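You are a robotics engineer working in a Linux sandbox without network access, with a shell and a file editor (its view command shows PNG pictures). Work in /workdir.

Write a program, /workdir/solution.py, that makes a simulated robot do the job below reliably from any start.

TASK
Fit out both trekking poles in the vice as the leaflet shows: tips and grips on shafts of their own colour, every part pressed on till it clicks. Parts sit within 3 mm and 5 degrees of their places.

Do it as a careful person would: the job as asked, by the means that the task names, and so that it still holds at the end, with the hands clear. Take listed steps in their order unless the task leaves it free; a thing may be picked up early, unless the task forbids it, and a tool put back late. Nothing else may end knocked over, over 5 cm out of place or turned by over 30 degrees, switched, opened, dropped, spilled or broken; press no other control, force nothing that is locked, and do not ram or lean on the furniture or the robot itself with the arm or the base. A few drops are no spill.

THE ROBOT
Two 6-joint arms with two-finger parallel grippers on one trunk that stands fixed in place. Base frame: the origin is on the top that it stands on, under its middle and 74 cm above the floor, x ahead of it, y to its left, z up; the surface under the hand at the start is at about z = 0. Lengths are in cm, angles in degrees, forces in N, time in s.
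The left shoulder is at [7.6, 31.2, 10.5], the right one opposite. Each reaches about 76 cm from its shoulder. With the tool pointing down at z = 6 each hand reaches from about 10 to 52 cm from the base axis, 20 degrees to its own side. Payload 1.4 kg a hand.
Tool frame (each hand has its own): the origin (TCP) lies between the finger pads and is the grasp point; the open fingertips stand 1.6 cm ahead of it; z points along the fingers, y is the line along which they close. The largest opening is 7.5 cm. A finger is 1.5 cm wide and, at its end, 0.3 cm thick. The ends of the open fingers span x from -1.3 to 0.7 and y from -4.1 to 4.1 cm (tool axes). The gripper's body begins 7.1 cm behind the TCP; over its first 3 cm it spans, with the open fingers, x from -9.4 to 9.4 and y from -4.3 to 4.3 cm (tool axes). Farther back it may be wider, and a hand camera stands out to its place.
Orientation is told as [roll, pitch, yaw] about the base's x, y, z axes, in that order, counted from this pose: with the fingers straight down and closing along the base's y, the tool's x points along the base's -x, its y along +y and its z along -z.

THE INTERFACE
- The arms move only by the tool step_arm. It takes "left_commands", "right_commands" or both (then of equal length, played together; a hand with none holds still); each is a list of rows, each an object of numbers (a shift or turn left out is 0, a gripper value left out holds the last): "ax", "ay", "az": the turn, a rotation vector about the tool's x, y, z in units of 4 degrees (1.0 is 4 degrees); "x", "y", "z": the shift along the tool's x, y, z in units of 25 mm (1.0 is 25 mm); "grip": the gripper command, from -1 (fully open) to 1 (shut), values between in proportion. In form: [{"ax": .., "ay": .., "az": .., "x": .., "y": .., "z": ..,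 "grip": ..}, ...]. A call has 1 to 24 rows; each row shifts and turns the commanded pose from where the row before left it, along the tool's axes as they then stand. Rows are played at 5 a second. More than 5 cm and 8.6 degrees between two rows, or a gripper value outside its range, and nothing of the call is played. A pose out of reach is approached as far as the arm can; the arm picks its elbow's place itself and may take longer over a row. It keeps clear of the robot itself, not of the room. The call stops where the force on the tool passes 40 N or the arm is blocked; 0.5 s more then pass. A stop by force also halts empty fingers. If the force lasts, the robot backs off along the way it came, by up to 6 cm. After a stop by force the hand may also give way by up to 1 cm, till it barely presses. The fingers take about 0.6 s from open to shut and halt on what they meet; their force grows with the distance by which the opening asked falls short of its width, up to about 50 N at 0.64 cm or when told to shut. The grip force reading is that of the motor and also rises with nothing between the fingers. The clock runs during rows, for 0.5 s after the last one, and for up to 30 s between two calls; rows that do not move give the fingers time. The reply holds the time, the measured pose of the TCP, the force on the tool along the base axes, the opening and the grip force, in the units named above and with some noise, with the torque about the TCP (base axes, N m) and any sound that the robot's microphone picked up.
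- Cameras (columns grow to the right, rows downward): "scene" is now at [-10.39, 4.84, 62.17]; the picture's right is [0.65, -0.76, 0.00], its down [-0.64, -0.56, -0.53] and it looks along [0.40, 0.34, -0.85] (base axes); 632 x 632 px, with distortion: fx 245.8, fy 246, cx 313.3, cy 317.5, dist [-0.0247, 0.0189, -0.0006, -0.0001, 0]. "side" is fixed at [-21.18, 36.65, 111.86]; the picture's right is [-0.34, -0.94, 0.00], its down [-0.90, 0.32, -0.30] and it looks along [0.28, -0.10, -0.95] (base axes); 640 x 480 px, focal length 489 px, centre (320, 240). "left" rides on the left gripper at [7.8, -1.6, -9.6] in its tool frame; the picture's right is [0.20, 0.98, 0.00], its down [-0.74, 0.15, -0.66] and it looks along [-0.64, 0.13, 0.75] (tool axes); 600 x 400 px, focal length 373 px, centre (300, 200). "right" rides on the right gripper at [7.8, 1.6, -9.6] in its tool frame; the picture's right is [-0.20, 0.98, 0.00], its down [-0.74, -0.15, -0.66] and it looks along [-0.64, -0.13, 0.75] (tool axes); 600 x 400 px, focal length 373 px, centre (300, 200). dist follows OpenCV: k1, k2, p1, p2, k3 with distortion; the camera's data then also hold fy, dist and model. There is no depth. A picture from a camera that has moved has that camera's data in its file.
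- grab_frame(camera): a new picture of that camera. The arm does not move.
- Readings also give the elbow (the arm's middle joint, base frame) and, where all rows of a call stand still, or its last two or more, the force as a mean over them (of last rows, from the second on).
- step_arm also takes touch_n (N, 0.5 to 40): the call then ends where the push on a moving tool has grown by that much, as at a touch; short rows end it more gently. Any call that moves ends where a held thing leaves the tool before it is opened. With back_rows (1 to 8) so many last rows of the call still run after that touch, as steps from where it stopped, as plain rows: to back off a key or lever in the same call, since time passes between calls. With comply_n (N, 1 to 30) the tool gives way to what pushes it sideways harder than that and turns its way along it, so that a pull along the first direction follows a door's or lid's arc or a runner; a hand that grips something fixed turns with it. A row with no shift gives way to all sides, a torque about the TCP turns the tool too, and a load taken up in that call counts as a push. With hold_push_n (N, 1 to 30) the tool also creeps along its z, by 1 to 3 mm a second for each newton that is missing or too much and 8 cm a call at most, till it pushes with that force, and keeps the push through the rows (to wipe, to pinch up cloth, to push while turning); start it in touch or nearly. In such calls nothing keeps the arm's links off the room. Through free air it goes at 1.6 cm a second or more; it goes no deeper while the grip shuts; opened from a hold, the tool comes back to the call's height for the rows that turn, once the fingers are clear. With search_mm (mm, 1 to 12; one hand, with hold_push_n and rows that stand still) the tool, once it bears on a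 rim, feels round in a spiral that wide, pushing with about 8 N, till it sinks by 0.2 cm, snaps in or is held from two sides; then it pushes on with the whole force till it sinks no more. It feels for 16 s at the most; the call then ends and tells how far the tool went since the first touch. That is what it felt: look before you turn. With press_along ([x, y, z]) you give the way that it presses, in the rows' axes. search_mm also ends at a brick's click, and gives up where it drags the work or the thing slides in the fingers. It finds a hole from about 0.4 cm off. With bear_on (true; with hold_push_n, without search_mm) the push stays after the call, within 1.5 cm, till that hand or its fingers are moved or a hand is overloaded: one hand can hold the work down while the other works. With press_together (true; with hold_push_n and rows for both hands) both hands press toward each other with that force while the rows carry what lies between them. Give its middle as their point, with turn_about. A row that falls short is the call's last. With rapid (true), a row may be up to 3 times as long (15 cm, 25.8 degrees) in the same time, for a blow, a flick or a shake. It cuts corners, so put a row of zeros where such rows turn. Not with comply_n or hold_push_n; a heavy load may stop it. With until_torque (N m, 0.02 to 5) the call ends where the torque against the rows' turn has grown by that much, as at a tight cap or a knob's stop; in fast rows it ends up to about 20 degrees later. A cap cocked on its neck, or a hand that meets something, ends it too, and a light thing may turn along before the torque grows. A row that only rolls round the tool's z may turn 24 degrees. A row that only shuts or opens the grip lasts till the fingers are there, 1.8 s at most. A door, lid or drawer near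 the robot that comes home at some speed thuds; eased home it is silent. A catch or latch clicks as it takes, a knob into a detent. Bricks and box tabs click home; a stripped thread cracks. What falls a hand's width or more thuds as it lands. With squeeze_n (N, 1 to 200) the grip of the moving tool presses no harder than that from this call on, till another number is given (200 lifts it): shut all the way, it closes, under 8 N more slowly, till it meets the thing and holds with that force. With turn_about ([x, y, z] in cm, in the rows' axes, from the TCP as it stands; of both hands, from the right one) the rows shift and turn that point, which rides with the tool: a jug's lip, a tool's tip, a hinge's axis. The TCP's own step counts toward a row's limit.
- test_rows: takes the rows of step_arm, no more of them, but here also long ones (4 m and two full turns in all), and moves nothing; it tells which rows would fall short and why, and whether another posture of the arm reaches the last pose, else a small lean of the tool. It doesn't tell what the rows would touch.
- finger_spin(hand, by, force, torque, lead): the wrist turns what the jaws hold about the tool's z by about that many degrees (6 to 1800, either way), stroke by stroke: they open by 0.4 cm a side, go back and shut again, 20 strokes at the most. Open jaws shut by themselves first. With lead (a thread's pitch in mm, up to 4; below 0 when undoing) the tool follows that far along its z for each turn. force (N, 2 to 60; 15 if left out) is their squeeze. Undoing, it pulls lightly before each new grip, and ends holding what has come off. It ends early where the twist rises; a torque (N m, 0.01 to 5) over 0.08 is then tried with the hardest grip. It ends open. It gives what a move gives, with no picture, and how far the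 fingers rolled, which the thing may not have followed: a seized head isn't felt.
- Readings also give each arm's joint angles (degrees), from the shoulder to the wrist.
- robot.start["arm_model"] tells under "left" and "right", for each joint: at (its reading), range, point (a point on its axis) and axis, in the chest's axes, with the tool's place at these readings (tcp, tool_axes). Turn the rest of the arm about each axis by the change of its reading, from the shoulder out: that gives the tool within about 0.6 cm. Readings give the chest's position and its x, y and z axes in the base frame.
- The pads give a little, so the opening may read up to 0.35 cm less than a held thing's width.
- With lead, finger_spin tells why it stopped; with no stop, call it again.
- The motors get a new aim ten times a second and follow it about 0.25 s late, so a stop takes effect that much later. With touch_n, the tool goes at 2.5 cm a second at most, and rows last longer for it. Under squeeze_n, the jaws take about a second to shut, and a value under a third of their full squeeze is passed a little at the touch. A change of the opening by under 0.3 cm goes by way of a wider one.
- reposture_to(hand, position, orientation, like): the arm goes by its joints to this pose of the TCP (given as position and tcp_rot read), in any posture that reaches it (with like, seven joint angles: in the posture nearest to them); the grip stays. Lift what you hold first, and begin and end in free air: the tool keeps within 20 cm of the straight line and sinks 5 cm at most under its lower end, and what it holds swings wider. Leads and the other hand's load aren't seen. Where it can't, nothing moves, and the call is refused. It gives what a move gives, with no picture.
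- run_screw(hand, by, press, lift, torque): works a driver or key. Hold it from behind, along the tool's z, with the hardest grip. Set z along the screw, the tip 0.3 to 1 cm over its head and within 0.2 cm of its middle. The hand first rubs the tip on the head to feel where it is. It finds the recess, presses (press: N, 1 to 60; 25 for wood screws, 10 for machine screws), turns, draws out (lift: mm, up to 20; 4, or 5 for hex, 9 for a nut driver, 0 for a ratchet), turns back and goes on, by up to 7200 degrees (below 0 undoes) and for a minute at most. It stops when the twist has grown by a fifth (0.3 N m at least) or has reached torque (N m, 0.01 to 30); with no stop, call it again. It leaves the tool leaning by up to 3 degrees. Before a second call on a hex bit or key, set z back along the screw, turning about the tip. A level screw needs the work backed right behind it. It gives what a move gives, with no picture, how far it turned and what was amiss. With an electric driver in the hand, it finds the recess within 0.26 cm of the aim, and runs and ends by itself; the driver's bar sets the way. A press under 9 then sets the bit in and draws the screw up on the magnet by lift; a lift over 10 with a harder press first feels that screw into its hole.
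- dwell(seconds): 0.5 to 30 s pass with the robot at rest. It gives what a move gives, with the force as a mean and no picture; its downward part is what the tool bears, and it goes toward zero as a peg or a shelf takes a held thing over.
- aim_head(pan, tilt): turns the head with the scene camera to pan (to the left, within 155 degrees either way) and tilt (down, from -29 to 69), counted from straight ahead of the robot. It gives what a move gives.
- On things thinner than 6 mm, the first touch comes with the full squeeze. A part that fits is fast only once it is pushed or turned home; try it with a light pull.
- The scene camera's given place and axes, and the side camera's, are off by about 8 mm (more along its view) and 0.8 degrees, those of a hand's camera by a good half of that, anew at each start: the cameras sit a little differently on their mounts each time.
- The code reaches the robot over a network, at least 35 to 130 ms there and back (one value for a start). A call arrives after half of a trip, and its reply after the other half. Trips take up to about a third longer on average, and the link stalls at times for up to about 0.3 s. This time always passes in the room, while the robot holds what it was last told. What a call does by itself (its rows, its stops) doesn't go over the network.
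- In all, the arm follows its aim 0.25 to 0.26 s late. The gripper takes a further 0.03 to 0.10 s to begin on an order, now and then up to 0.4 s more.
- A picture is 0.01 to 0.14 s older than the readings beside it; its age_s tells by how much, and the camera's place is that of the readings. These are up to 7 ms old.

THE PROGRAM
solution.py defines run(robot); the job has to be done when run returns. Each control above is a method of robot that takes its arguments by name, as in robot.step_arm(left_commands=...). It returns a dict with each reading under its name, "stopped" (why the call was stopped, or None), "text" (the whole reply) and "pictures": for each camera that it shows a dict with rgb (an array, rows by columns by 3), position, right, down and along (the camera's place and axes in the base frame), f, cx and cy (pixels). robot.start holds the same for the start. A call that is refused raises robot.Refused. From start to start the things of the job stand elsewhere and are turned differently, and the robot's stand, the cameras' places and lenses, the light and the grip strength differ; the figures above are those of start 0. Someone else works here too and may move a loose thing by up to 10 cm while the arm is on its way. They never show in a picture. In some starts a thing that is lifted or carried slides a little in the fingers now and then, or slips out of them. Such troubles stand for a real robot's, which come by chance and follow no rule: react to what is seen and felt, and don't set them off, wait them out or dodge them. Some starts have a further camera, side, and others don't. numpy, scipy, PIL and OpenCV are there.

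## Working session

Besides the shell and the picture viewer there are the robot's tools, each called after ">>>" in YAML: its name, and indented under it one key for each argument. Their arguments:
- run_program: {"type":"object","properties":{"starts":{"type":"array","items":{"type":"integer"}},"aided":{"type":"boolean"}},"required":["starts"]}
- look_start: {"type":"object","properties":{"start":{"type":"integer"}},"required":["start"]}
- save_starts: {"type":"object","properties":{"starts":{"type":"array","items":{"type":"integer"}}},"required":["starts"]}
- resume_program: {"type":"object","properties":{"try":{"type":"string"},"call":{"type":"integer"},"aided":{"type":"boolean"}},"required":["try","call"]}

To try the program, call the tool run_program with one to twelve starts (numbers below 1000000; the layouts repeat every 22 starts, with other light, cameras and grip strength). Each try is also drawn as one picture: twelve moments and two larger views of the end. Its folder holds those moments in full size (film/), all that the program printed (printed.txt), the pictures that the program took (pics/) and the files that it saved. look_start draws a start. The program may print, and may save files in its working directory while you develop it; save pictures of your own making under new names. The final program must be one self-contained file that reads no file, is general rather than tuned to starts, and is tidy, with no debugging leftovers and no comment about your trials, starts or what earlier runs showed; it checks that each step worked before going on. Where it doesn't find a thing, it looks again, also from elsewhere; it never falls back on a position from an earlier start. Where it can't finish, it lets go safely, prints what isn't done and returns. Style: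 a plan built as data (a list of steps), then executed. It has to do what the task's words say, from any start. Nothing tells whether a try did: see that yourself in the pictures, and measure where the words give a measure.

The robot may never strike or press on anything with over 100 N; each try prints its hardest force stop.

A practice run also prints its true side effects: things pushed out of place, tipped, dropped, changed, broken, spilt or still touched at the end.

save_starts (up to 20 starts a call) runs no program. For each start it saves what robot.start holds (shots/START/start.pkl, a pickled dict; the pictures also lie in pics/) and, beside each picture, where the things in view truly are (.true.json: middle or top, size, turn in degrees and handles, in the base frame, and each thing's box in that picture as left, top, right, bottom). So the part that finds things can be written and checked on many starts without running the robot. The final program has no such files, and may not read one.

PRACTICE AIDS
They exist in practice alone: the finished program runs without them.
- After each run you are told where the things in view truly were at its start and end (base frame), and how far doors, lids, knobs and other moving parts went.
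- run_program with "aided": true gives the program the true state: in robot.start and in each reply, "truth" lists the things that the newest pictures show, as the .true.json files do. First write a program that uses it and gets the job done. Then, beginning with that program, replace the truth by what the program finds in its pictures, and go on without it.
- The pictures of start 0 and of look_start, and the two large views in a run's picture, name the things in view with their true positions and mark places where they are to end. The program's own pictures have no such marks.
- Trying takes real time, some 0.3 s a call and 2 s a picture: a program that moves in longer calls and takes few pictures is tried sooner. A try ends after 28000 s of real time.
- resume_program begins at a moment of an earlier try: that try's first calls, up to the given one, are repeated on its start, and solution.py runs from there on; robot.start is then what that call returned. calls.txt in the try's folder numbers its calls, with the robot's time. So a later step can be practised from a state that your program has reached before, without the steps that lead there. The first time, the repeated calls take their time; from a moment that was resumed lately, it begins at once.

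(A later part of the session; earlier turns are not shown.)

```bash
cd /workdir; cat src/p1_geometry.py src/p6_arm.py
```

```text
"""Fits out the two trekking poles in the vice.

The readings of the arms are too coarse for a press fit, so each picture of a hand camera is matched
against a solid model of the bench. A Kalman filter keeps what the pictures tell: the errors of the
arms, where the vice and the boards stand, and how a part sits in the fingers. A part that has slipped
out, or that cannot be fitted as it is held, is stood up on the table and taken anew.

Lengths are in cm and angles in degrees; rotation vectors are in radians.
"""
import contextlib
import functools
import heapq
import itertools
import math
from dataclasses import dataclass

import cv2
import numpy as np
from scipy.spatial import ConvexHull, cKDTree


class Trouble(Exception):
    """A step has not worked."""


# ---------------------------------------------------------------- poses, as 4 x 4 matrices

DOWN = np.diag([-1.0, 1.0, -1.0, 1.0])
UP = np.array([0.0, 0.0, 1.0])


def shift(x=0.0, y=0.0, z=0.0):
    T = np.eye(4)
    T[:3, 3] = x, y, z
    return T


def turn(axis, angle):
    i, j = {'x': (1, 2), 'y': (2, 0), 'z': (0, 1)}[axis]
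    T = np.eye(4)
    T[i, i] = T[j, j] = math.cos(math.radians(angle))
    T[j, i] = math.sin(math.radians(angle))
    T[i, j] = -T[j, i]
    return T


def standing(x, y, yaw):
    return shift(x, y) @ turn('z', yaw)


def pointing(position, yaw, lean):
    """A tool pose with the fingers down, their tips leaning out toward yaw."""
    return shift(*position) @ turn('z', yaw) @ turn('y', -lean) @ DOWN


def inverse(T):
    U = np.eye(4)
    U[:3, :3] = T[:3, :3].T
    U[:3, 3] = -T[:3, 3] @ T[:3, :3]
    return U


def nudge(T, step):
    """T, shifted by step[:3] and turned about its own origin by step[3:]."""
    U = np.eye(4)
    U[:3, :3] = cv2.Rodrigues(np.array(step[3:], float))[0] @ T[:3, :3]
    U[:3, 3] = T[:3, 3] + step[:3]
    return U


def between(A, B):
    """The step that nudges A onto B."""
    R = B[:3, :3] @ A[:3, :3].T
    axis = np.array([R[2, 1] - R[1, 2], R[0, 2] - R[2, 0], R[1, 0] - R[0, 1]])
    size = math.sqrt(axis @ axis) + 1e-15
    return np.concatenate([B[:3, 3] - A[:3, 3], axis * math.atan2(size, np.trace(R) - 1) / size])


def apart(A, B):
    """The distance and the angle between two poses."""
    step = between(A, B)
    return np.linalg.norm(step[:3]), math.degrees(np.linalg.norm(step[3:]))


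def moved(T, points):
    return np.asarray(points, float) @ T[:3, :3].T + T[:3, 3]


def lowest(T, points):
    return moved(T, points)[:, 2].min()


def unit(v):
    return v / (np.linalg.norm(v, axis=-1, keepdims=True) + 1e-12)


def bearing(v):
    return math.degrees(math.atan2(v[1], v[0]))


def wrapped(angle):
    return (angle + 180) % 360 - 180


def respun(T, yaw):
    """T, spun about its own z so that its y lies across the bearing yaw."""
    return T @ turn('z', bearing(turn('z', yaw)[:3, 1] @ T[:3, :3]) - 90)


def tilt_of(T, yaw):
    """How far the z of T is tilted from upright toward the bearing yaw."""
    return math.degrees(math.atan2(T[:3, 2] @ turn('z', yaw)[:3, 0], T[2, 2]))


def grid(*axes):
    return np.array(list(itertools.product(*axes)), float)


def plane(xs, ys, z):
    """Points on a level, as an array of xs by ys by 3."""
    return np.stack(np.meshgrid(xs, ys, [z], indexing='ij'), -1)[:, :, 0]


def spread(x, y, z, roll, pitch, yaw):
    """Standard deviations of a pose."""
    return np.r_[x, y, z, np.radians([roll, pitch, yaw])]


# ---------------------------------------------------------------- the arm's joints

class Linkage:
    """The nominal kinematics of one arm."""

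    LIMITS = np.array([[-148, 173], [-88, 118], [2, 175], [-88, 88], [2, 178], [-118, 118]], float)
    HOME = np.array([0, 25, 72.5, 82.5, 90, 0], float)
    SHOULDER, UPPER, FORE, DROP, HAND = (2.0, 0, 10.5), 26.4, (24.5, 0, 6.0), 7.4, (4.4, 0, 16.63)

    def __init__(self, side):
        self.sign = 1 if side == 'left' else -1
        self.base = np.array([6.0, 30.0 * self.sign, 0.0])

    def links(self, q):
        """The frames of the column, the upper arm, the forearm, the wrist and the tool."""
        column = shift(*self.base) @ turn('z', -self.sign * q[0])
        upper = column @ shift(*self.SHOULDER) @ turn('y', q[1])
        fore = upper @ shift(z=self.UPPER) @ turn('y', q[2] - 90)
        wrist = fore @ shift(*self.FORE) @ turn('y', q[3] - 90)
        hand = wrist @ shift(z=-self.DROP) @ turn('x', self.sign * (q[4] - 90)) @ turn('z', self.sign * q[5])
        return [column, upper, fore, wrist, hand @ DOWN @ shift(*self.HAND)]

    def joints(self, T):
        """The joint angles for a tool pose, or None where the arm is too short."""
        wrist = moved(T, np.negative(self.HAND)) - self.base
        swing = bearing(wrist)
        M = turn('z', -swing) @ T @ DOWN
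        pitch = math.atan2(M[0, 2], M[2, 2])
        out = math.hypot(wrist[0], wrist[1]) - self.SHOULDER[0] + self.DROP * math.sin(pitch)
        high = wrist[2] - self.SHOULDER[2] + self.DROP * math.cos(pitch)
        span = math.hypot(out, high)
        cos = (self.UPPER ** 2 + span ** 2 - np.dot(self.FORE, self.FORE)) / (2 * self.UPPER * span)
        if abs(cos) > 1:
            return None
        upper = math.atan2(out, high) - math.acos(cos)
        fore = math.atan2(out - self.UPPER * math.sin(upper), high - self.UPPER * math.cos(upper))
        fore += math.atan2(self.FORE[2], self.FORE[0])
        wag = math.asin(np.clip(-M[1, 2], -1, 1))
        return np.degrees([-self.sign * math.radians(swing), upper, fore - upper, pitch + math.pi - fore,
                           math.pi / 2 + self.sign * wag, self.sign * math.atan2(M[1, 0], M[1, 1])])

    def leeway(self, q):
        """How far the joints are from their ends."""
        return -99 if q is None else min((q - self.LIMITS[:, 0]).min(), (self.LIMITS[:, 1] - q).min())

    def play(self, q, errors):
        """How far the real joints are from their readings: errors[:6] are offsets, errors[6:9] tell the sag."""
        upper, fore, wrist = np.radians(np.cumsum(q[1:4] - (0, 90, 90)))
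        moments = [0.3 * self.UPPER * math.sin(upper),
                   0.2 * (self.FORE[0] * math.cos(fore) + self.FORE[2] * math.sin(fore)),
                   -1.67 * math.sin(wrist)]
        return errors[:6] + np.array([0, *errors[6:9] * np.cumsum(moments[::-1])[::-1], 0, 0])

    def stand(self, errors):
        """How the readings as a whole are askew: errors[9:11] tilt them, errors[11:] shift them."""
        return shift(*self.base + errors[11:]) @ turn('x', errors[9]) @ turn('y', errors[10]) @ shift(*-self.base)

    def bent(self, q, errors):
        """The real pose of the tool."""
        return self.stand(errors) @ self.links(q + self.play(q, errors))[-1]


# ---------------------------------------------------------------- moving the arm

class Arm:
    """One arm, steered in true poses."""

    def __init__(self, robot, side, belief):
        self.robot, self.side, self.belief, self.reply = robot, side, belief, robot.start
        self.linkage = Linkage(side)
        self.body = Body(self.linkage.sign)
        self.q, self.opening = self.linkage.joints(self.reading()), self.read('gripper_width')
        self.mount = inverse(self.reading()) @ Picture(robot.start, side).given
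        self.resting, self.trail, self.load, self.tuned = self.q, [], None, False
        belief.add_arm(self)

    def read(self, name):
        return self.reply[f'{self.side}_{name}']

    def reading(self):
        roll, pitch, yaw = self.read('tcp_rot')
        return shift(*self.read('position')) @ turn('z', yaw) @ turn('y', pitch) @ turn('x', roll) @ DOWN

    def tool(self):
        return self.belief.pose(self.side)

    def joints_for(self, tool):
        return self.belief.joints_for(self.side, tool)

    def solids(self, q):
        return self.body.solids(self.belief.links(self.side, q), self.opening)

    def facing(self, point):
        return bearing(point - self.linkage.base)

    def reach(self, point):
        return np.linalg.norm((point - self.linkage.base)[..., :2], axis=-1)

    def note(self, reply, reading):
        q = self.linkage.joints(reading)
        self.belief.forget_stray(self.side, np.abs(q - self.q).max())
        self.q, self.opening = q, self.read('gripper_width')
        heard = str(reply.get('heard'))
        self.belief.clicked = 'snap' in heard or self.belief.clicked and 'pop' not in heard

    def photo(self):
        reply = self.robot.grab_frame(camera=self.side)
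        picture = Picture(reply, self.side)
        self.note(reply, picture.given @ inverse(self.mount))
        return picture

    def play(self, rows, **options):
        self.reply = self.robot.step_arm(**{self.side + '_commands': rows}, **options)
        self.note(self.reply, self.reading())
        if self.load and (self.opening < 0.3 or 'left the tool' in str(self.reply['stopped'])):
            self.load = None
            raise Trouble('it has slipped out of the fingers')
        return self.reply['stopped']

    def rows(self, path):
        """The rows that lead through a list of joint angles."""
        poses = [self.linkage.links(q)[-1] for q in path]
        steps = [between(shift(), inverse(a) @ b) / spread(2.5, 2.5, 2.5, 4, 4, 4) for a, b in zip(poses, poses[1:])]
        return [dict(zip(('x', 'y', 'z', 'ax', 'ay', 'az'), map(float, step))) for step in steps]

    def sweep(self, q0, q1, pace):
        """Joint angles evenly from q0 to q1, at most pace cm or twice as many degrees apart."""
        poses = [self.linkage.links(q)[-1] for q in np.linspace(q0, q1, 7)]
        distance, angle = np.max([apart(a, b) for a, b in zip(poses, poses[1:])], 0) * 6
        return np.linspace(q0, q1, math.ceil(max(distance, angle / 2, 1e-3) / pace) + 1)

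    def glide(self, goal, pace=2.4, **options):
        """Move the joints to the goal, starting and ending gently."""
        start = self.q
        count = len(self.sweep(start, goal, pace))
        stops = np.linspace(start, goal, math.ceil(count / 23) + 1)
        for a, b in zip(stops, stops[1:]):
            shares = (1 - np.cos(np.linspace(0, math.pi, math.ceil(count / (len(stops) - 1)) + 2))) / 2
            stopped = self.play(self.rows([a + (b - a) * s for s in shares]), **options)
            if stopped:
                raise Trouble(f'the arm was stopped: {stopped}')

    def line(self, tool, pace):
        """Joint angles along a straight line to a true pose."""
        start = self.tool()
        distance, angle = apart(start, tool)
        shares = np.linspace(0, 1, min(24, math.ceil(max(distance, angle / 2, 1e-3) / pace)) + 1)
        path = [self.joints_for(nudge(start, between(start, tool) * s)) for s in shares[1:]]
        if any(q is None for q in path):
            raise Trouble('a pose is out of reach')
        return [self.q] + path

    def slide(self, tool, pace=0.8, **options):
        stopped = self.play(self.rows(self.line(tool, pace)), **options)
        if stopped:
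            raise Trouble(f'the arm was stopped: {stopped}')

    def feel(self, tool, force):
        """Go straight to a true pose unless the hand meets that force; returns whether it did."""
        return bool(self.play(self.rows(self.line(tool, 0.2)), touch_n=force))

    def open_to(self, width):
        self.play([{'grip': float(np.clip(1 - width / 3.75, -1, 1))}])

    def obstacles(self, but=()):
        """Points on everything that the arm must keep off. While it works, the other arm rests."""
        belief, other = self.belief, self.belief.arms[SIDES[self.side == 'left']]
        solids = [solid for name, solid in belief.solids().items()
                  if name not in but and not (self.load and belief.things[name].frame == 'part')]
        solids += other.solids(other.resting)
        pegs = [moved(belief.pose(colour) @ peg_place(colour, kind), [(0, 0, 1.6)])
                for colour in COLOURS for kind in ('tip', 'grip', 'cap')]
        walls = moved(belief.pose('vice'), WALLS)
        points = np.concatenate([*(moved(T, shape.cloud) for shape, T in solids), *pegs, walls])
        return points[self.reach(points) < 75]

    def room(self, q, cloud, opening=None):
        """The least gaps from the hand with its load to the table or a cloud of points, from the hand to its
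        own arm, from the arm to the cloud, and from the load to the table."""
        body, links, gaps = self.body, self.belief.links(self.side, q), []
        load = [(self.load, self.belief.place('part', self.belief.x))] if self.load else []
        hand = body.finger_solids(shift(), opening or self.opening) + [(block, shift()) for block in body.hand] + load
        for points in (cloud, np.concatenate([moved(links[name], own) for name, own in body.own.items()])):
            near = moved(inverse(links['tool']), points)
            near = near[(np.abs(near + (0, 0, 4)) < (16, 10, 20)).all(1)]
            gaps.append(min(block.gap(moved(inverse(T), near)).min(initial=5) for block, T in hand))
        gaps[0] = min(gaps[0], lowest(links['tool'], body.corners), lowest(links['tool'], body.tips) + 2)
        gaps.append(min(block.gap(moved(inverse(links[name]), cloud)).min() for name, block in body.links.items()))
        gaps.append(min((lowest(links['tool'] @ T, block.corners) for block, T in load), default=5))
        return np.array(gaps)

    def options(self, candidates, cloud, opening=None, wanted=2.0):
        """Of candidates (cost, true tool poses, choice), those that the arm can follow: (cost, joint angles, choice).

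        They come cheapest first; it adds to the cost to be near a joint's end or nearer than wanted to anything.
        """
        queue = [(cost, n, False, poses, choice) for n, (cost, poses, choice) in enumerate(candidates)]
        heapq.heapify(queue)
        while queue:
            cost, n, checked, path, choice = heapq.heappop(queue)
            if checked:
                yield cost, path, choice
                continue
            path = [self.joints_for(T) for T in path]
            leeway = min(map(self.linkage.leeway, path))
            if leeway > 2:
                shares = np.min([self.room(q, cloud, opening)[:3] for q in path], 0) / (wanted, 2.2, 2.2)
                cost += np.maximum(0, 1 - shares) ** 2 @ (40, 15, 30)
                cost += max(0, 6 - leeway) + max(0, 35 - min(q[2] for q in path)) / 4
                if shares.min() > 0.12:
                    heapq.heappush(queue, (cost, n, True, path, choice))

    def first_allowed(self, options, tries=8):
        """The first of the options that the robot itself does not refuse and to which there is a way, or None."""
        for option in itertools.islice(options, tries):
            if self.allowed(*option[1][:2]) and self.route(self.q, option[1][0]):
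                return option
        return None

    def raised(self, q, height, reach=(0, 99)):
        """Joint angles with the tool at least so high and drawn within reach, leaning no more than it must."""
        tool = self.linkage.links(q)[-1]
        out = tool[:2, 3] - self.linkage.base[:2]
        spot = np.r_[self.linkage.base[:2] + unit(out) * np.clip(np.linalg.norm(out), *reach), max(height, tool[2, 3])]
        if np.linalg.norm(spot - tool[:3, 3]) < 0.5:
            return q
        yaw, tilt = bearing(tool[:3, 1]) - 90, math.degrees(math.atan2(-tool[2, 0], -tool[2, 2]))
        twist = wrapped(yaw - bearing(out))
        leans = 0, 3, 6, 10, -5, 15, 20, -10, 25, 30, -20, 40, 50, -30, 60, -45, 75, 90
        for share, lean in itertools.product((1, 0.5, 0), leans):
            lifted = self.linkage.joints(pointing(spot, bearing(out) + share * twist, tilt + lean))
            if self.linkage.leeway(lifted) > 3:
                return lifted
        return q

    def route(self, start, goal):
        """The stops of the lowest way from start to goal that keeps off everything; None if there is none."""
        cloud, tools = self.obstacles(), [self.linkage.links(q)[-1] for q in (start, goal)]
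        rooms = [np.maximum(self.room(q, cloud) - 0.2, 0.1) for q in (start, goal)]
        room_at = functools.cache(lambda *q: self.room(np.array(q), cloud))

        def roomy(q, widening, share):
            """Whether there is a share of the room wanted; near its ends the way may be as tight as these are."""
            tool = self.linkage.links(q)[-1]
            wanted = [(2.5, 2.0, 1.2, 1.5)] + [room + widening * apart(end, tool)[0] for end, room in zip(tools, rooms)]
            return (room_at(*q) >= share * np.min(wanted, 0)).all()

        def clear(stops, demands):
            return all(roomy(q, *demands) for a, b in zip(stops, stops[1:]) for q in self.sweep(a, b, 1.5)[1:-1])

        ways = [[start, goal]]
        for height, reach in itertools.product(range(10, 32, 3), ((13, 99), (15, 18))):
            ups = [[q, self.raised(q, min(height, tool[2, 3] + 7)), self.raised(q, height, reach)]
                   for q, tool in zip((start, goal), tools)]
            ways.append(ups[0] + ups[1][::-1])
        lessening = (0.3, 1), (0.15, 1), (0.08, 1), (0.08, 0.8), (0.08, 0.6), (0.08, 0.4)
        for demands, stops in itertools.product(lessening, ways):
            if clear(stops, demands):
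                for i in range(len(stops) - 2, 0, -1):
                    if clear([stops[i - 1], stops[i + 1]], demands):
                        del stops[i]
                return stops
        return None

    def travel(self, goal):
        stops = goal is not None and self.route(self.q, goal)
        if not stops:
            raise Trouble('there is no clear way')
        self.trail.append(self.q)
        for stop in stops[1:]:
            self.glide(stop)
            self.trail.append(stop)

    def back_out(self):
        """Go back the way the hand came, until there is a clear way to its rest."""
        while self.trail and not self.route(self.q, self.resting):
            self.glide(self.trail.pop())

    def rest(self):
        """Take the hand high up, and as far off to its own side as there is room."""
        cloud = self.obstacles()
        poses = [standing(*self.linkage.base[:2], yaw * self.linkage.sign) @ pointing((19, 0, 22), 0, 15)
                 for yaw in (55, 40, 25, 10, 0)]
        self.resting = max(map(self.linkage.joints, poses), key=lambda q: min(4, *self.room(q, cloud)[::2]))
        if np.abs(self.q - self.resting).max() > 3:
            self.back_out()
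            self.travel(self.resting)

    def allowed(self, *path):
        """Whether the robot would follow these joint angles, coming from high above, with a little to spare."""
        last = self.linkage.links(path[-1])[-1]
        nearer = self.linkage.joints(shift(*unit((self.linkage.base - last[:3, 3]) * (1, 1, 0)) * 0.5) @ last)
        stops = [self.q, self.raised(self.q, 22, (15, 99)), self.raised(path[0], 22, (15, 99)), path[0]]
        way = [q for a, b, n in zip(stops, stops[1:], (4, 9, 4)) for q in np.linspace(a, b, n, endpoint=False)]
        reply = self.robot.test_rows(**{self.side + '_commands': self.rows([*way, *path, nearer])})
        return 'short' not in reply['text']
```

```bash
cd /workdir; sed -n 262,322p src/p7_job.py; cat src/p5b_stray.py src/p5_belief.py
```

```text
            self.measure('vice', spots[np.abs(reaches - reach).argmin()], height)
            for width in (3, 7.5):
                arm.open_to(width)
                arm.tuned |= bool(self.belief.fit(arm.photo(), arm.side))
        if not arm.tuned:
            raise Trouble('the camera does not see the fingers')

    def nearest(self, spot):
        """The arm that looks at a spot most easily."""
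        return min(self.arms, key=lambda arm: abs(arm.reach(spot) - 22) + 15 * (arm is not self.arm))

    def confirm(self, part, others=()):
        """Look at a loose part afresh; it is lost unless it lies as thought, upside down or as other guesses say."""
        pose, shape = self.belief.pose(part), self.belief.things[part].shape
        flipped = pose @ shift(z=shape.top) @ turn('y', 180)
        guesses = [('base', T, spread(0.35, 0.35, 0.15, 3, 3, 3)) for T in (pose, flipped)]
        self.use(self.nearest(pose[:3, 3]))
        for aside in (True, False):
            picture = self.view(moved(pose, shape.middle), moved(pose, shape.cloud)[:, 2].max() + 5, aside)
            if self.belief.settle(picture, part, [*guesses, *others], 0.7):
                return True
        self.belief.things[part].frame = 'lost'
        return False

    def seek_on_stub(self, part):
        """See whether a part that was lost near its stub has dropped onto it, or hangs askew from its top."""
        belief, spec, stub = self.belief, KINDS[part.split()[1]], self.stub(part)
        if np.linalg.norm((stub - self.last_seen[part])[:2]) > 3:
            return False
        self.use(self.nearest(stub))
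        picture = self.view(np.r_[stub[:2], spec.seat + 2], spec.entry + belief.things[part].shape.top + 2)
        belief.fit(picture, 'vice')
        x, y, _ = self.stub(part)
        threaded = [shift(x, y, z) for z in np.arange(spec.seat, spec.entry + 0.5)]
        askew = [standing(x, y, yaw) @ shift(z=spec.entry - 0.4) @ turn('y', tilt)
                 for tilt, yaw in grid((20, 40), range(0, 360, 30))]
        guesses = ([('base', pose, spread(0.15, 0.15, 0.5, 3, 3, 0)) for pose in threaded]
                   + [('base', pose, spread(0.15, 0.15, 0.2, 7, 7, 7)) for pose in askew])
        return belief.settle(picture, part, guesses, 0.65) and self.confirm(part, guesses)

    def seek(self, part, views):
        """Search for a lost part in up to so many views, and see how it lies; returns whether it is found.

        A spot at which it has often been found to no avail is passed over.
        """
        belief, shape, tilts = self.belief, self.belief.things[part].shape, KINDS[part.split()[1]].rests
        search = Search(belief, self.last_seen[part])
        for view in range(views):
            with contextlib.suppress(Trouble):
                if view == 4:
                    search.note(Evidence(belief, self.overview(), shape), False)
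                target, hinted = search.next_spot()
                if target is None:
                    break
                self.use(self.nearest(target))
                self.arm.open_to(7.5)
                picture = self.view(target + UP, target[2] + max(shape.top, 4) + 5 if hinted else 17, hinted == 2)
                for frame in ('vice', *COLOURS):
                    belief.fit(picture, frame)
                self.see_leaflet(picture)
                evidence = Evidence(belief, picture, shape)


# ---------------------------------------------------------------- finding a part that is not in its place

class Evidence:
    """What a picture tells of a missing part, on a grid just above the table.

    The map is 1 where the part's paint shows and nothing known explains that, -1 where the part cannot be, else 0.
    """

    STEP, LEVEL = 0.25, 1.0
    GRID = plane(np.arange(*TABLE[:2], STEP), np.arange(*TABLE[2:], STEP), LEVEL)
    # What may look like a paint, in shade, in gloss or in print.
    MIMICS = {'red': ('paper', 'robot'), 'blue': ('paper', 'robot'),
              'black': ('paper', 'robot', 'black', 'grey', 'steel'),
              'grey': ('paper', 'robot', 'black', 'grey', 'steel', 'vice')}

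    def __init__(self, belief, picture, shape):
        camera = belief.pose(picture.camera) if picture.camera in belief.rests else picture.given
        self.shape, self.eye, self.solids = shape, camera[:3, 3], list(belief.scenery().values())
        self.floors = [solid for name, solid in belief.solids().items() if name.endswith(('board', 'bar'))]
        self.cells = moved(belief.pose('vice'), self.GRID)
        self.rays, uv = unit(self.cells - self.eye), picture.project(camera, self.cells)
        seen = picture.shows(uv) & (self.rays[..., 2] < -0.4)
        paints, heights = np.full(seen.shape, -1), np.full(seen.shape, np.inf)
        depth, _, paints[seen], _ = cast(self.solids, self.eye, self.rays[seen])
        heights[seen] = self.eye[2] + depth * self.rays[seen][:, 2]
        # The flanks of the vice lie in shade, as dark as the robot.
        paints[(paints == PAINT['vice']) & (heights < VICE_TOP - 0.05)] = PAINT['robot']
        self.flat, self.map = heights < VICE_TOP + 0.1, np.zeros(seen.shape, np.float32)
        if (paints == PAINT['table']).sum() < 400:
            return
        tones = sample(picture.tones, uv.clip(-9, 999))
        tones -= np.percentile(tones[paints == PAINT['table']], 50, 0) - tone(RGB[PAINT['table']])
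        blur = np.ones((2 * round(0.022 * np.median(depth) / self.STEP) + 1,) * 2, np.uint8)
        near = {paint: cv2.dilate(np.uint8(paints == paint), blur) > 0 for paint in np.unique(paints[seen])}
        known = np.min([np.where(near[paint], self.unlike(tones, paint), 99) for paint in near], 0)
        own = self.unlike(tones, PAINT[shape.coat])
        shows = seen & (own < 3) & (own < known - 1)
        for paint in self.MIMICS[shape.coat]:
            shows &= ~near.get(PAINT[paint], np.zeros_like(seen)) | self.flat & (shape.coat in COLOURS)
        self.map[self.flat & (own > known + 1)], self.map[shows] = -1, 1

    @staticmethod
    def unlike(tones, paint):
        """How far tones are from a paint in any light and shade, in standard deviations."""
        wants = tone(np.outer((0.3, 0.42, 0.6, 0.8, 1.1), RGB[paint]))
        slack = 0.06 + 0.1 * np.linalg.norm(wants[-1, 1:])
        deviations = np.float32([0.15, slack, slack])
        return np.sqrt(np.min([(((tones - want) / deviations) ** 2).sum(-1) for want in wants], 0))

    def patches(self):
        """Where the paint shows, the largest patch first: its cell, and the spot on which the part would rest there."""
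        mask = cv2.morphologyEx(np.uint8(self.map > 0), cv2.MORPH_OPEN, np.ones((2, 2), np.uint8))
        mask = cv2.morphologyEx(mask, cv2.MORPH_CLOSE, np.ones((5, 5), np.uint8))
        _, _, stats, middles = cv2.connectedComponentsWithStats(mask)
        areas, found = stats[1:, cv2.CC_STAT_AREA] * self.STEP ** 2, []
        for index in np.argsort(-areas)[:(areas > 2).sum()][:6]:
            cell = tuple(np.rint(middles[index + 1, ::-1]).astype(int))
            ray = self.rays[cell]
            height = self.eye[2] + cast(self.floors, self.eye, ray[None])[0][0] * ray[2]
            found.append((cell, self.eye + ray * (height + 1 - self.eye[2]) / ray[2] - UP))
        return found

    def poses(self, cell, spot, tilts):
        """The poses near a patch whose silhouettes cover it best, two for each tilt."""
        def window(array, r):
            return array[np.ix_(*(np.arange(c - r, c + r + 1).clip(0, n - 1) for c, n in zip(cell, array.shape)))]

        half, play = round(1.5 * self.shape.bound / self.STEP) + 6, round((self.shape.bound / 2 + 1) / self.STEP)
        rays, around, found = window(self.rays, half).reshape(-1, 3), window(self.map, half + play), []
        along = np.array([self.cells[1, 0] - self.cells[0, 0], self.cells[0, 1] - self.cells[0, 0]])
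        for tilt in tilts:
            scored = []
            for yaw in range(0, 360, 10 if tilt % 180 else 360):
                pose = self.shape.resting(spot, yaw, tilt)
                middle = moved(pose, self.shape.middle)
                pose = shift(*self.rays[cell] * (middle[2] - spot[2] - 1) / self.rays[cell][2] * (1, 1, 0)) @ pose
                outline = np.float32(cast([(self.shape, pose)], self.eye, rays)[1] >= 0).reshape(2 * half + 1, -1)
                _, score, _, best = cv2.minMaxLoc(cv2.matchTemplate(around, outline, cv2.TM_CCORR))
                step = (np.array(best[::-1]) - play) @ along * (self.eye[2] - middle[2]) / (self.eye[2] - self.LEVEL)
                scored.append((score, yaw, shift(*step) @ pose))
            first = max(scored, key=lambda item: item[0])
            others = [item for item in scored if abs(wrapped(item[1] - first[1])) > 90]
            found += [first, *sorted(others, key=lambda item: -item[0])[:1]]
        top = max(item[0] for item in found)
        return [pose for score, _, pose in sorted(found, key=lambda item: -item[0]) if score > 0.6 * top]


class Search:
    """Where to look for a lost part: at patches of its paint, or else where most is unseen near its last place."""

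    def __init__(self, belief, last):
        self.last, self.hints, self.visits, self.views = last, [], [], 0
        self.cells = moved(belief.pose('vice'), Evidence.GRID * (1, 1, 0))
        solids = [*belief.solids().values(), *((arm.body.socket, shift()) for arm in belief.arms.values())]
        points = np.concatenate([moved(T, shape.cloud) for shape, T in solids])
        self.unseen = cKDTree(points[np.abs(points[:, 2] - 5) < 3, :2]).query(self.cells[..., :2])[0] > 1.2
        self.unseen &= (np.abs(moved(inverse(belief.pose('leaflet')), self.cells) - (10, 0, 0)) > (20, 22, 1)).any(-1)

    def note(self, evidence, close):
        """Take the hints from a picture; only a close one rules out what it shows."""
        self.hints += [spot for _, spot in evidence.patches()[:3]]
        self.unseen &= ~(evidence.flat & close & (np.linalg.norm(self.cells - evidence.eye, axis=-1) < 42))

    def next_spot(self):
        """The spot to look at next (None at the end) and how often a hint has led there. Far hints have to wait."""
        self.views += 1
        if self.views == 1:
            return self.last, 0
        for hint in sorted(self.hints, key=lambda hint: np.linalg.norm(hint - self.last)):
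            if count_near(hint, self.visits) < 2 and np.linalg.norm(hint - self.last) < 6 + 5 * self.views:
                self.visits.append(hint)
                return hint, count_near(hint, self.visits)
        room = cv2.erode(np.float32(self.unseen), np.ones((5, 5), np.uint8))
        chance = room / (((self.cells - self.last) ** 2).sum(-1) + 25) ** 1.5
        chance = cv2.GaussianBlur(chance, (0, 0), 4 / Evidence.STEP) * room
        spot = self.cells[np.unravel_index(chance.argmax(), chance.shape)]
        self.unseen &= np.linalg.norm(self.cells - spot, axis=-1) > 3
        return spot if chance.any() else None, 0


def count_near(spot, others):
    return sum(np.linalg.norm((spot - other)[:2]) < 3 for other in others)


# ---------------------------------------------------------------- what is known, and how well

SIDES = ('left', 'right')


class Belief:
    """A Kalman filter over the errors of both arms and the poses of the frames that carry things.

    The frames 'left' and 'right' are the tools; 'part' carries the part in work.
    """

    SLOTS = {name: slice(6 * i, 6 * i + 6)
             for i, name in enumerate((*SIDES, 'left camera', 'right camera', 'vice', *COLOURS, 'leaflet', 'part'))}
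    ERRORS = {'left': slice(54, 68), 'right': slice(68, 82)}
    # A tool strays this much from its arm's model, and strays anew as the joints travel.
    STRAY = spread(0.06, 0.06, 0.06, 0.2, 0.2, 0.2)

    def __init__(self):
        self.things, self.random, self.clicked = bench(), np.random.default_rng(0), False
        self.x, self.P, self.rests, self.arms = np.zeros(82), np.zeros((82, 82)), {}, {}

    def add_arm(self, arm):
        self.arms[arm.side], slot = arm, self.ERRORS[arm.side]
        mean = np.array([0, 0.4, 0, 2, 0, 0, 0.05, 0.05, 0.7, 0, -1, 0, 0, 0])
        deviations = np.array([0.4, 0.6, 0.6, 2.3, 1.4, 2.8, 0.1, 0.1, 0.6, 0.5, 0.6, 0.7, 0.7, 0.5])
        # The readings are trimmed to be about right at the arm's home, which ties the shift to the other errors.
        home = lambda errors: arm.linkage.bent(Linkage.HOME, errors)[:3, 3]
        tie = np.eye(14)
        tie[11:, :11] = np.transpose([home(np.zeros(14)) - home(step) for step in np.eye(14)[:11]])
        self.x[slot], self.P[slot, slot] = tie @ mean, tie @ np.diag(deviations ** 2) @ tie.T
        self.loosen(arm.side, self.STRAY)
        self.attach(f'{arm.side} camera', arm.side, arm.mount, spread(0.45, 0.35, 0.5, 0.4, 0.4, 0.4))

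    def loosen(self, frame, deviations):
        slot = self.SLOTS[frame]
        self.P[slot, slot] += np.diag(np.square(deviations))

    def attach(self, frame, parent, rest, deviations):
        """Start a frame afresh, at a pose in its parent."""
        slot = self.SLOTS[frame]
        self.rests[frame] = parent, rest
        self.x[slot] = self.P[slot] = self.P[:, slot] = 0
        self.loosen(frame, deviations)

    def forget_stray(self, side, travel):
        """Allow for the joints of an arm having travelled so many degrees."""
        slot, kept = self.SLOTS[side], 0.95 * math.exp(-travel / 25)
        self.x[slot] *= kept
        self.P[slot] *= kept
        self.P[:, slot] *= kept
        self.loosen(side, self.STRAY * math.sqrt(1 - kept ** 2))

    def tool(self, side, q, x):
        """The true pose of a tool when the joints read q."""
        return nudge(self.arms[side].linkage.bent(q, x[self.ERRORS[side]]), x[self.SLOTS[side]])

    def links(self, side, q):
        """The true poses of an arm's links when its joints read q."""
        linkage, tool = self.arms[side].linkage, self.tool(side, q, self.x)
        true = linkage.joints(tool)
        column, upper, fore, *_ = linkage.links(q if true is None else true)
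        return {'base': shift(), 'column': column, 'upper': upper, 'fore': fore, 'tool': tool}

    def place(self, frame, x):
        """The pose of a frame in its parent."""
        return nudge(self.rests[frame][1], x[self.SLOTS[frame]])

    def pose(self, name, x=None):
        """The true pose of a thing or a frame."""
        x = self.x if x is None else x
        if name in self.things:
            return self.pose(self.things[name].frame, x) @ self.things[name].at
        if name in self.rests:
            return self.pose(self.rests[name][0], x) @ self.place(name, x)
        return self.tool(name, self.arms[name].q, x) if name in SIDES else shift()

    def joints_for(self, side, tool):
        """What the joints read when the tool is truly there; None if it cannot get there."""
        linkage, errors = self.arms[side].linkage, self.x[self.ERRORS[side]]
        true = linkage.joints(inverse(linkage.stand(errors)) @ nudge(tool, -self.x[self.SLOTS[side]]))
        if true is None:
            return None
        q = true - linkage.play(true - linkage.play(true, errors), errors)
        return q if linkage.leeway(q) > 0.5 else None

    def solids(self):
        """All things whose place is known, by name, as (shape, pose)."""
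        frames = {name: self.pose(name) for name in ('base', *self.rests)}
        return {name: (thing.shape, frames[thing.frame] @ thing.at)
                for name, thing in self.things.items() if thing.frame in frames}

    def scenery(self):
        """The things and the arms, by name."""
        return self.solids() | {f'{side} {i}': solid for side, arm in self.arms.items()
                                for i, solid in enumerate(arm.solids(arm.q))}

    def in_view(self, picture, name):
        """Whether nearly all of a thing is within the bounds of a picture."""
        points = moved(self.pose(name), self.things[name].shape.cloud)
        return picture.shows(picture.project(self.pose(picture.camera), points)).mean() > 0.7

    def edges(self, picture, frame):
        """The edges that a frame should show, and how their pixels move with it. A tool shows those of its fingers."""
        solids, camera = self.scenery(), self.pose(picture.camera)
        names = [name for name, thing in self.things.items() if thing.frame == frame]
        names += [f'{frame} {i}' for i in (0, 1, 3, 4) if frame in SIDES]
        e = picture.outline(camera, list(solids.values()), [list(solids).index(name) for name in names])
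        e['name'] = np.array(list(solids))[e['who']]
        e['flow'] = picture.flow(camera, e['point'])
        return e

    def sway(self, picture, frame):
        """How a frame shifts and turns about the camera with each number of the state."""
        seen = lambda x: inverse(self.pose(picture.camera, x)) @ self.pose(frame, x)
        camera, back = self.pose(picture.camera), inverse(seen(self.x))
        steps = [camera @ seen(self.x + 1e-4 * step) @ back for step in np.eye(len(self.x))]
        return np.transpose([between(camera, step) for step in steps]) / 1e-4

    def search(self, picture, e, sway, trust):
        """Move the state to where the edges fit best, by sampling what is uncertain about them."""
        values, vectors = np.linalg.eigh(self.P)
        root = vectors * np.sqrt(np.maximum(values, 0)) * trust
        e = keep(e, self.random.permutation(len(e['uv']))[:200])
        _, sizes, ways = np.linalg.svd(e['flow'].reshape(-1, 6) @ sway @ root, full_matrices=False)
        sizes = sizes[:6] / math.sqrt(len(e['uv']))
        if sizes[0] < 2.5:
            return
        root = root @ ways[:6].T
        pixels = e['flow'].reshape(-1, 6) @ sway @ root
        mean, cov, count = np.zeros(6), np.eye(6), int(np.clip(np.prod(1 + sizes / 4) * 12, 500, 20000))
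        for blur in (5, 4, 3, 2.5, 1.5):
            tries = self.random.multivariate_normal(mean, cov, count)
            score = picture.agreement(e, e['uv'] + (tries @ pixels.T).reshape(count, -1, 2), blur)
            best = tries[np.argsort(0.004 * (tries ** 2).sum(1) - score)[:30]]
            mean, cov, count = best.mean(0), np.cov(best.T) * 1.6, max(500, count // 4)
        self.x = self.x + root @ best[:10].mean(0)

    def fit(self, picture, frame, least=0.55):
        """Learn from the edges of a frame.

        Returns the share of them that matches, for each thing in plain view; nothing if they do not fit.
        """
        before, sway = self.x, self.sway(picture, frame)
        for stage, reach in enumerate((None, None, 6, 4, 3, 2)):
            e = self.edges(picture, frame)
            if len(e['uv']) < 25:
                break
            if reach is None:
                self.search(picture, e, sway, 0.3 ** stage)
                continue
            offset, match = picture.locate(e, reach)
            J = np.einsum('ni,nij->nj', e['normal'], e['flow']) @ sway
            weight = match / (1 + (2 * offset / reach) ** 2) ** 2 / 4
            told = J.T @ (J * weight[:, None])
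            P = self.P @ np.linalg.inv(np.eye(len(told)) + told @ self.P)
            self.x = before + P @ (J.T @ (weight * offset) + told @ (self.x - before))
        else:
            good = (match > 0.3) & (np.abs(offset) < 1.8)
            if good.mean() >= least:
                self.P = (P + P.T) / 2
                things = {name: good[e['name'] == name] for name in set(e['name'])}
                return {name: edges.mean() for name, edges in things.items() if len(edges) >= 20}
        self.x = before
        return {}

    def settle(self, picture, part, guesses, least=0.55):
        """Place a part by the best of guesses (parent, pose, deviations), likeliest first; returns if one fits."""
        thing = self.things[part]
        states = [(-9, self.x, self.P, self.rests, thing.frame, thing.at)]
        for rank, guess in enumerate(guesses):
            self.x, self.P, self.rests = (item.copy() for item in states[0][1:4])
            self.attach('part', *guess)
            thing.frame, thing.at = 'part', shift()
            share, solids = self.fit(picture, 'part', least).get(part), self.scenery()
            if share:
                shading = picture.shading(self.pose(picture.camera), list(solids.values()), list(solids).index(part))
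                score = share + 0.6 * shading - 0.03 * min(rank, 4)
                states.append((score, self.x, self.P, self.rests, thing.frame, thing.at))
        _, self.x, self.P, self.rests, thing.frame, thing.at = max(states, key=lambda state: state[0])
        return len(states) > 1
```

```bash
cd /workdir; cat src/p2_solids.py src/p3_bench.py
```

```text
# ---------------------------------------------------------------- solids

# The colours of things beside that of the table; the paper outshines the rest, as it faces the light.
PAINTS = {'table': (228, 196, 146), 'board': (138, 93, 60), 'vice': (107, 113, 117), 'paper': (300, 281, 250),
          'red': (200, 42, 30), 'blue': (42, 82, 145), 'steel': (225, 212, 190), 'black': (42, 40, 37),
          'grey': (92, 90, 84), 'robot': (80, 71, 60), 'hollow': (20, 19, 17)}
PAINT = {name: i for i, name in enumerate(PAINTS)}
RGB = np.array(list(PAINTS.values()), float)


class Turned:
    """A solid of revolution about z, from knots (radius, height[, paint of the band that follows])."""

    def __init__(self, paint, *knots):
        self.knots = np.array([k[:2] for k in knots], float)
        self.coat, self.paint = paint, np.array([PAINT[k[2] if len(k) > 2 else paint] for k in knots[:-1]])
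        step = np.diff(self.knots, axis=0)
        self.length = np.hypot(*step.T)
        self.normal = np.c_[step[:, 1], -step[:, 0]] / self.length[:, None]
        self.top = self.knots[:, 1].max()
        self.middle = np.array([0, 0, self.top / 2])
        self.bound = np.hypot(self.knots[:, 0], self.knots[:, 1] - self.top / 2).max()
        rings = np.concatenate([np.linspace(a, b, math.ceil(n / 1.2), endpoint=False)
                                for a, b, n in zip(self.knots, self.knots[1:], self.length)])
        self.cloud = np.array([(r * math.cos(a), r * math.sin(a), z)
                               for r, z in rings for a in np.arange(0, 2 * math.pi, 1 / max(r, 0.7))])

    def resting(self, spot, yaw, tilt):
        """The pose tilted toward yaw in which the solid rests on a spot, with its middle right above."""
        T = turn('z', yaw) @ turn('y', tilt) @ shift(*-self.middle)
        bottom = ((self.knots[:, 1] - self.top / 2) * T[2, 2] - self.knots[:, 0] * abs(T[2, 0])).min()
        return shift(*spot - bottom * UP) @ T

    def width(self, height):
        """The greatest width within a finger's breadth of a height."""
        return 2 * np.hypot(*self.cloud[np.abs(self.cloud[:, 2] - height) < 1.3, :2].T).max()

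    def hit(self, eye, rays):
        """Distance, paint and normal where rays from the eye first meet the solid."""
        (r0, z0), (dr, dz) = self.knots[:-1].T, np.diff(self.knots, axis=0).T
        flat = np.abs(dz) < 1e-4
        slope = dr / np.where(flat, 1, dz)
        at_eye, rate = r0 + slope * (eye[2] - z0), slope * rays[:, 2:]
        a = (rays[:, :2] ** 2).sum(1)[:, None] - rate ** 2
        b = (rays[:, :2] @ eye[:2])[:, None] - at_eye * rate
        c = eye[:2] @ eye[:2] - at_eye ** 2
        with np.errstate(invalid='ignore', divide='ignore'):
            t = np.where(flat, (z0 - eye[2]) / rays[:, 2:], (-b - np.sign(dz) * np.sqrt(b * b - a * c)) / a)
            r = np.hypot(eye[0] + t * rays[:, :1], eye[1] + t * rays[:, 1:2])
            share = np.where(flat, (r - r0) / dr, (eye[2] + t * rays[:, 2:] - z0) / dz)
            t = np.where((share >= 0) & (share <= 1) & (t > 0), t, np.inf)
        band, t = t.argmin(1), t.min(1)
        out = unit(eye[:2] + np.where(np.isfinite(t), t, 0)[:, None] * rays[:, :2])
        return t, self.paint[band], np.c_[out * self.normal[band, :1], self.normal[band, 1]]

    def edges(self, eye, gap):
        """Points and tangents of the outline, the creases and the borders of paints, as the eye sees them."""
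        away, facing = math.hypot(eye[0], eye[1]) + 1e-9, math.atan2(eye[1], eye[0])
        with np.errstate(invalid='ignore', divide='ignore'):
            cos = (self.normal * (self.knots[:-1] - [0, eye[2]])).sum(1) / (self.normal[:, 0] * away)
        found = []
        for i in np.flatnonzero(np.abs(cos) < 1):
            n = max(1, round(self.length[i] / gap))
            found += [(i + (k + 0.5) / n, facing + sign * math.acos(cos[i]), 1) for k in range(n) for sign in (-1, 1)]
        for i in range(1, len(self.knots) - 1):
            (r, z), below, above = self.knots[i], self.normal[i - 1], self.normal[i]
            n = max(8, round(2 * math.pi * r / gap))
            angles = 2 * math.pi * (np.arange(n) + 0.5) / n
            view = np.c_[away * np.cos(angles) - r, np.full(n, eye[2] - z)]
            lower, upper = view @ below > 0, view @ above > 0
            seen = (lower != upper) & (below[0] * above[1] > below[1] * above[0])
            if self.paint[i] != self.paint[i - 1] or below @ above < 0.3:
                seen |= lower & upper
            found += [(i, facing + angle, 0) for angle in angles[seen]]
        place, angle, upright = np.array(found).T
        i = place.astype(int)
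        step = self.knots[i + 1] - self.knots[i]
        r, z = (self.knots[i] + (place - i)[:, None] * step).T
        c, s = np.cos(angle), np.sin(angle)
        along = np.where(upright[:, None], np.c_[step[:, 0] * c, step[:, 0] * s, step[:, 1]], np.c_[-s, c, 0 * c])
        return np.c_[r * c, r * s, z], unit(along)


class Block:
    """A convex solid, from its corners."""

    def __init__(self, paint, corners):
        self.corners, self.paint = np.array(corners, float), PAINT[paint]
        hull = ConvexHull(self.corners)
        self.planes = hull.equations
        self.faces = np.unique(self.planes.round(5), axis=0)
        low, high = self.corners.min(0), self.corners.max(0)
        self.middle = (low + high) / 2
        self.bound = np.linalg.norm(self.corners - self.middle, axis=1).max()
        self.ridges = [(*self.corners[np.delete(hull.simplices[f], j)], f, g)
                       for f, near in enumerate(hull.neighbors) for j, g in enumerate(near)
                       if f < g and self.planes[f, :3] @ self.planes[g, :3] < 0.99999]
        cloud = grid(*(np.linspace(a, b, math.ceil((b - a) / 2) + 1) for a, b in zip(low, high)))
        outer = np.any([self.gap(cloud + step) > 0.3 for step in 2 * np.r_[np.eye(3), -np.eye(3)[:2]]], 0)
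        self.cloud = cloud[(self.gap(cloud) < 0.3) & outer]

    def gap(self, points):
        """How far points lie outside, at least."""
        return (self.faces[:, :3] @ points.T + self.faces[:, 3:]).max(0)

    def hit(self, eye, rays):
        rate = rays @ self.planes[:, :3].T
        t = -(self.planes[:, :3] @ eye + self.planes[:, 3]) / np.where(rate == 0, 1e-12, rate)
        enter = np.where(rate < 0, t, -np.inf)
        near, far = enter.max(1), np.where(rate >= 0, t, np.inf).min(1)
        return (np.where((near < far) & (near > 0), near, np.inf), np.full(len(rays), self.paint),
                self.planes[enter.argmax(1), :3])

    def edges(self, eye, gap):
        front = self.planes[:, :3] @ eye + self.planes[:, 3] > 0
        points, along = [], []
        for a, b, f, g in self.ridges:
            if front[f] != front[g] or (front[f] and self.planes[f, :3] @ self.planes[g, :3] < 0.3):
                n = max(1, round(np.linalg.norm(b - a) / gap / 2))
                points.append(a + np.outer((np.arange(n) + 0.5) / n, b - a))
                along.append(np.tile(unit(b - a), (n, 1)))
        return np.concatenate(points), np.concatenate(along)


def box(paint, xs, ys, zs):
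    return Block(paint, grid(xs, ys, zs))


# ---------------------------------------------------------------- what stands on the bench

@dataclass
class Thing:
    shape: object
    frame: str
    at: np.ndarray


COLOURS = ('red', 'blue')
VICE_TOP, BOARD_TOP = 3.2, 1.0
# In the frame of the vice: the table (x0, x1, y0, y1), and points on the walls behind it and at its left end.
TABLE = (-24, 42, -66, 66)
WALLS = np.r_[grid((43,), np.arange(-69, 70, 4), np.arange(4, 42, 4)),
              grid(np.arange(-30, 43, 4), (68,), np.arange(4, 54, 4))]
STUBS = {('red', 'thin'): 13.5, ('red', 'thick'): 4.5, ('blue', 'thin'): -4.5, ('blue', 'thick'): -13.5}
PEGS = {'tip': (-1, -3), 'basket': (4.5, 3), 'foot': (-2, 3), 'grip': (5.5, -3), 'cap': (-6.8, -0.5)}


def part_shapes(colour):
    return {
        'tip': Turned(colour, (0, 0), (1.13, 0), (1.13, 1.11), (0.8, 1.11), (0.8, 2.74), (0.52, 4.67),
                      (0.49, 6.59), (0.22, 6.59, 'black'), (0.22, 7.16, 'black'), (0, 7.16)),
        'basket': Turned('black', (0.82, 0), (1.25, 0), (1.25, 0.2), (2.51, 0.84), (2.52, 1.22), (1.25, 0.7),
                         (1.25, 1.6), (0.82, 1.6), (0.82, 0)),
        'foot': Turned('grey', (0, 2, 'hollow'), (0.55, 2, 'hollow'), (0.55, 0), (0.92, 0), (1.11, 2.19), (1.27, 2.39),
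                       (1.27, 3.32), (1.09, 3.61), (0, 3.61)),
        'grip': Turned(colour, (0, 0), (1.7, 0), (1.83, 0.22), (1.8, 0.66), (1.46, 1.8), (1.5, 3.41), (1.59, 5.93),
                       (1.54, 7.49), (1.4, 9.44), (1.65, 10.99), (0.79, 10.99), (0.79, 11.78), (0.65, 11.9), (0, 11.9)),
        'cap': Turned('black', (0, 1.1, 'hollow'), (0.85, 1.1, 'hollow'), (0.85, 0), (1.65, 0), (1.77, 0.24),
                      (1.78, 1.18), (1.56, 1.6), (1.02, 1.86), (0, 2.01))}


def stub_shape(colour, r):
    return Turned(colour, (0, 0), (r + 0.4, 0), (r + 0.4, 0.2), (r, 0.2), (r, 2.57, 'steel'), (r, 4.16, 'steel'),
                  (r - 0.13, 4.31, 'steel'), (0, 4.31))


def peg_place(colour, kind):
    x, y = PEGS[kind]
    return shift(x, y if colour == 'red' else -y, BOARD_TOP)


def bench():
    """All things by name, each in the frame that carries it."""
    leaflet = Block('paper', [(x + back, y, z) for x, z in ((-9.65, 0.25), (4.9, 26.5))
                              for back in (0, 0.3) for y in (-21, 21)])
    # The arms keep off a tent that covers the sheet and its prop.
    leaflet.cloud = np.concatenate([np.linspace((x, y, 0), (4.9, y, 27.5), 18)
                                    for x in (-10, 9.7) for y in range(-22, 23, 2)])
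    neck = Turned('robot', (0, 0), (4.8, 0), (4.8, 5), (3, 7.5), (3, 10.6), (0, 10.6))
    mast = Turned('robot', (0, 0), (2.2, 0), (2.2, 40), (0, 40))
    things = {'vice bar': Thing(box('vice', (-2.37, 2.37), (-17.95, 17.95), (0, VICE_TOP)), 'vice', shift()),
              'leaflet stand': Thing(leaflet, 'leaflet', shift()),
              'neck': Thing(neck, 'base', shift()),
              'mast': Thing(mast, 'base', shift(z=10) @ turn('y', -14))}
    for end in (1, -1):
        tab = box('vice', (-1.18, 1.18), (17.95 * end, 20.15 * end), (0, 0.45))
        things[f'vice tab {end}'] = Thing(tab, 'vice', shift())
    for (colour, size), y in STUBS.items():
        stub = stub_shape(colour, 0.59 if size == 'thin' else 0.89)
        things[f'{colour} {size} stub'] = Thing(stub, 'vice', shift(0, y, VICE_TOP))
    for colour in COLOURS:
        things[f'{colour} board'] = Thing(box('board', (-9.44, 9.44), (-6.42, 6.42), (0, BOARD_TOP)), colour, shift())
        for kind, shape in part_shapes(colour).items():
            things[f'{colour} {kind}'] = Thing(shape, colour, peg_place(colour, kind))
    return things


class Body:
    """The solids of one arm."""

    # sections of a finger: z, front x, back x, inner y, outer y
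    FINGER = [(1.58, 0.69, -0.53, 0, 0.28), (-1.03, 0.67, -2.76, 0.065, 0.755), (-4.35, 0.7, -5.84, 0.305, 2.11),
              (-6.2, 0.9, -8.7, 0.4, 2.3)]

    def __init__(self, sign):
        self.fingers = []
        for way in (1, -1):
            rings = [[(x, way * y, s[0]) for x in s[1:3] for y in s[3:]] for s in self.FINGER]
            self.fingers += [(Block('robot', a + b), way) for a, b in zip(rings, rings[1:])]
        self.rail = box('robot', (-9.4, 0.95), (-4.3, 4.3), (-10, -6.2))
        stalk = np.r_[grid((-1.5,), (-0.5, 0.5), (-14, -13)), grid((8,), (-0.5, 0.5), (-11, -10)) - (0, 1.7 * sign, 0)]
        self.hand = [self.rail, box('robot', (-7.4, -1.4), (-3, 3), (-20, -10)), Block('robot', stalk),
                     box('robot', (6.9, 10.1), (-1.4 - 1.75 * sign, 1.4 - 1.75 * sign), (-12.1, -8.9))]
        self.column = Turned('robot', (0, 0), (4.1, 0), (4.1, 14), (0, 14))
        upper = np.r_[grid((-1.2, 1.2), (-3.4, 3.4), (-3, 29.4)), grid((-3, 3), (-3.4, 3.4), (-1.2, 27.6))]
        self.links = {'upper': Block('robot', upper), 'fore': box('robot', (-3.3, 27.5), (-4, 4), (1.5, 9))}
        self.plate = box('robot', (2.5, 9.5), np.add((-9.8, 9.8), 30 * sign), (0, 0.6))
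        self.socket = box('robot', (3, 9), np.add((-6.7, 6.7), 30 * sign), (0, 6))
        # points on what the hand may meet of its own arm, by link
        self.own = {'base': np.r_[self.socket.cloud, self.plate.cloud], 'column': self.column.cloud,
                    'upper': grid((0.5,), np.linspace(-4, 4, 5), np.arange(0, 25, 1.5))}
        self.corners = np.concatenate([block.corners for block in self.hand])
        self.tips = grid(self.FINGER[0][1:3], (0,), self.FINGER[0][:1])

    def finger_solids(self, tool, opening):
        return [(block, tool @ shift(y=way * opening / 2)) for block, way in self.fingers]

    def solids(self, links, opening):
        """All of the arm, fingers first, as (shape, pose)."""
        parts = {'base': [self.plate, self.socket], 'column': [self.column], 'tool': self.hand,
                 **{name: [block] for name, block in self.links.items()}}
        rigid = [(shape, links[name]) for name in parts for shape in parts[name]]
        return self.finger_solids(links['tool'], opening) + rigid
```

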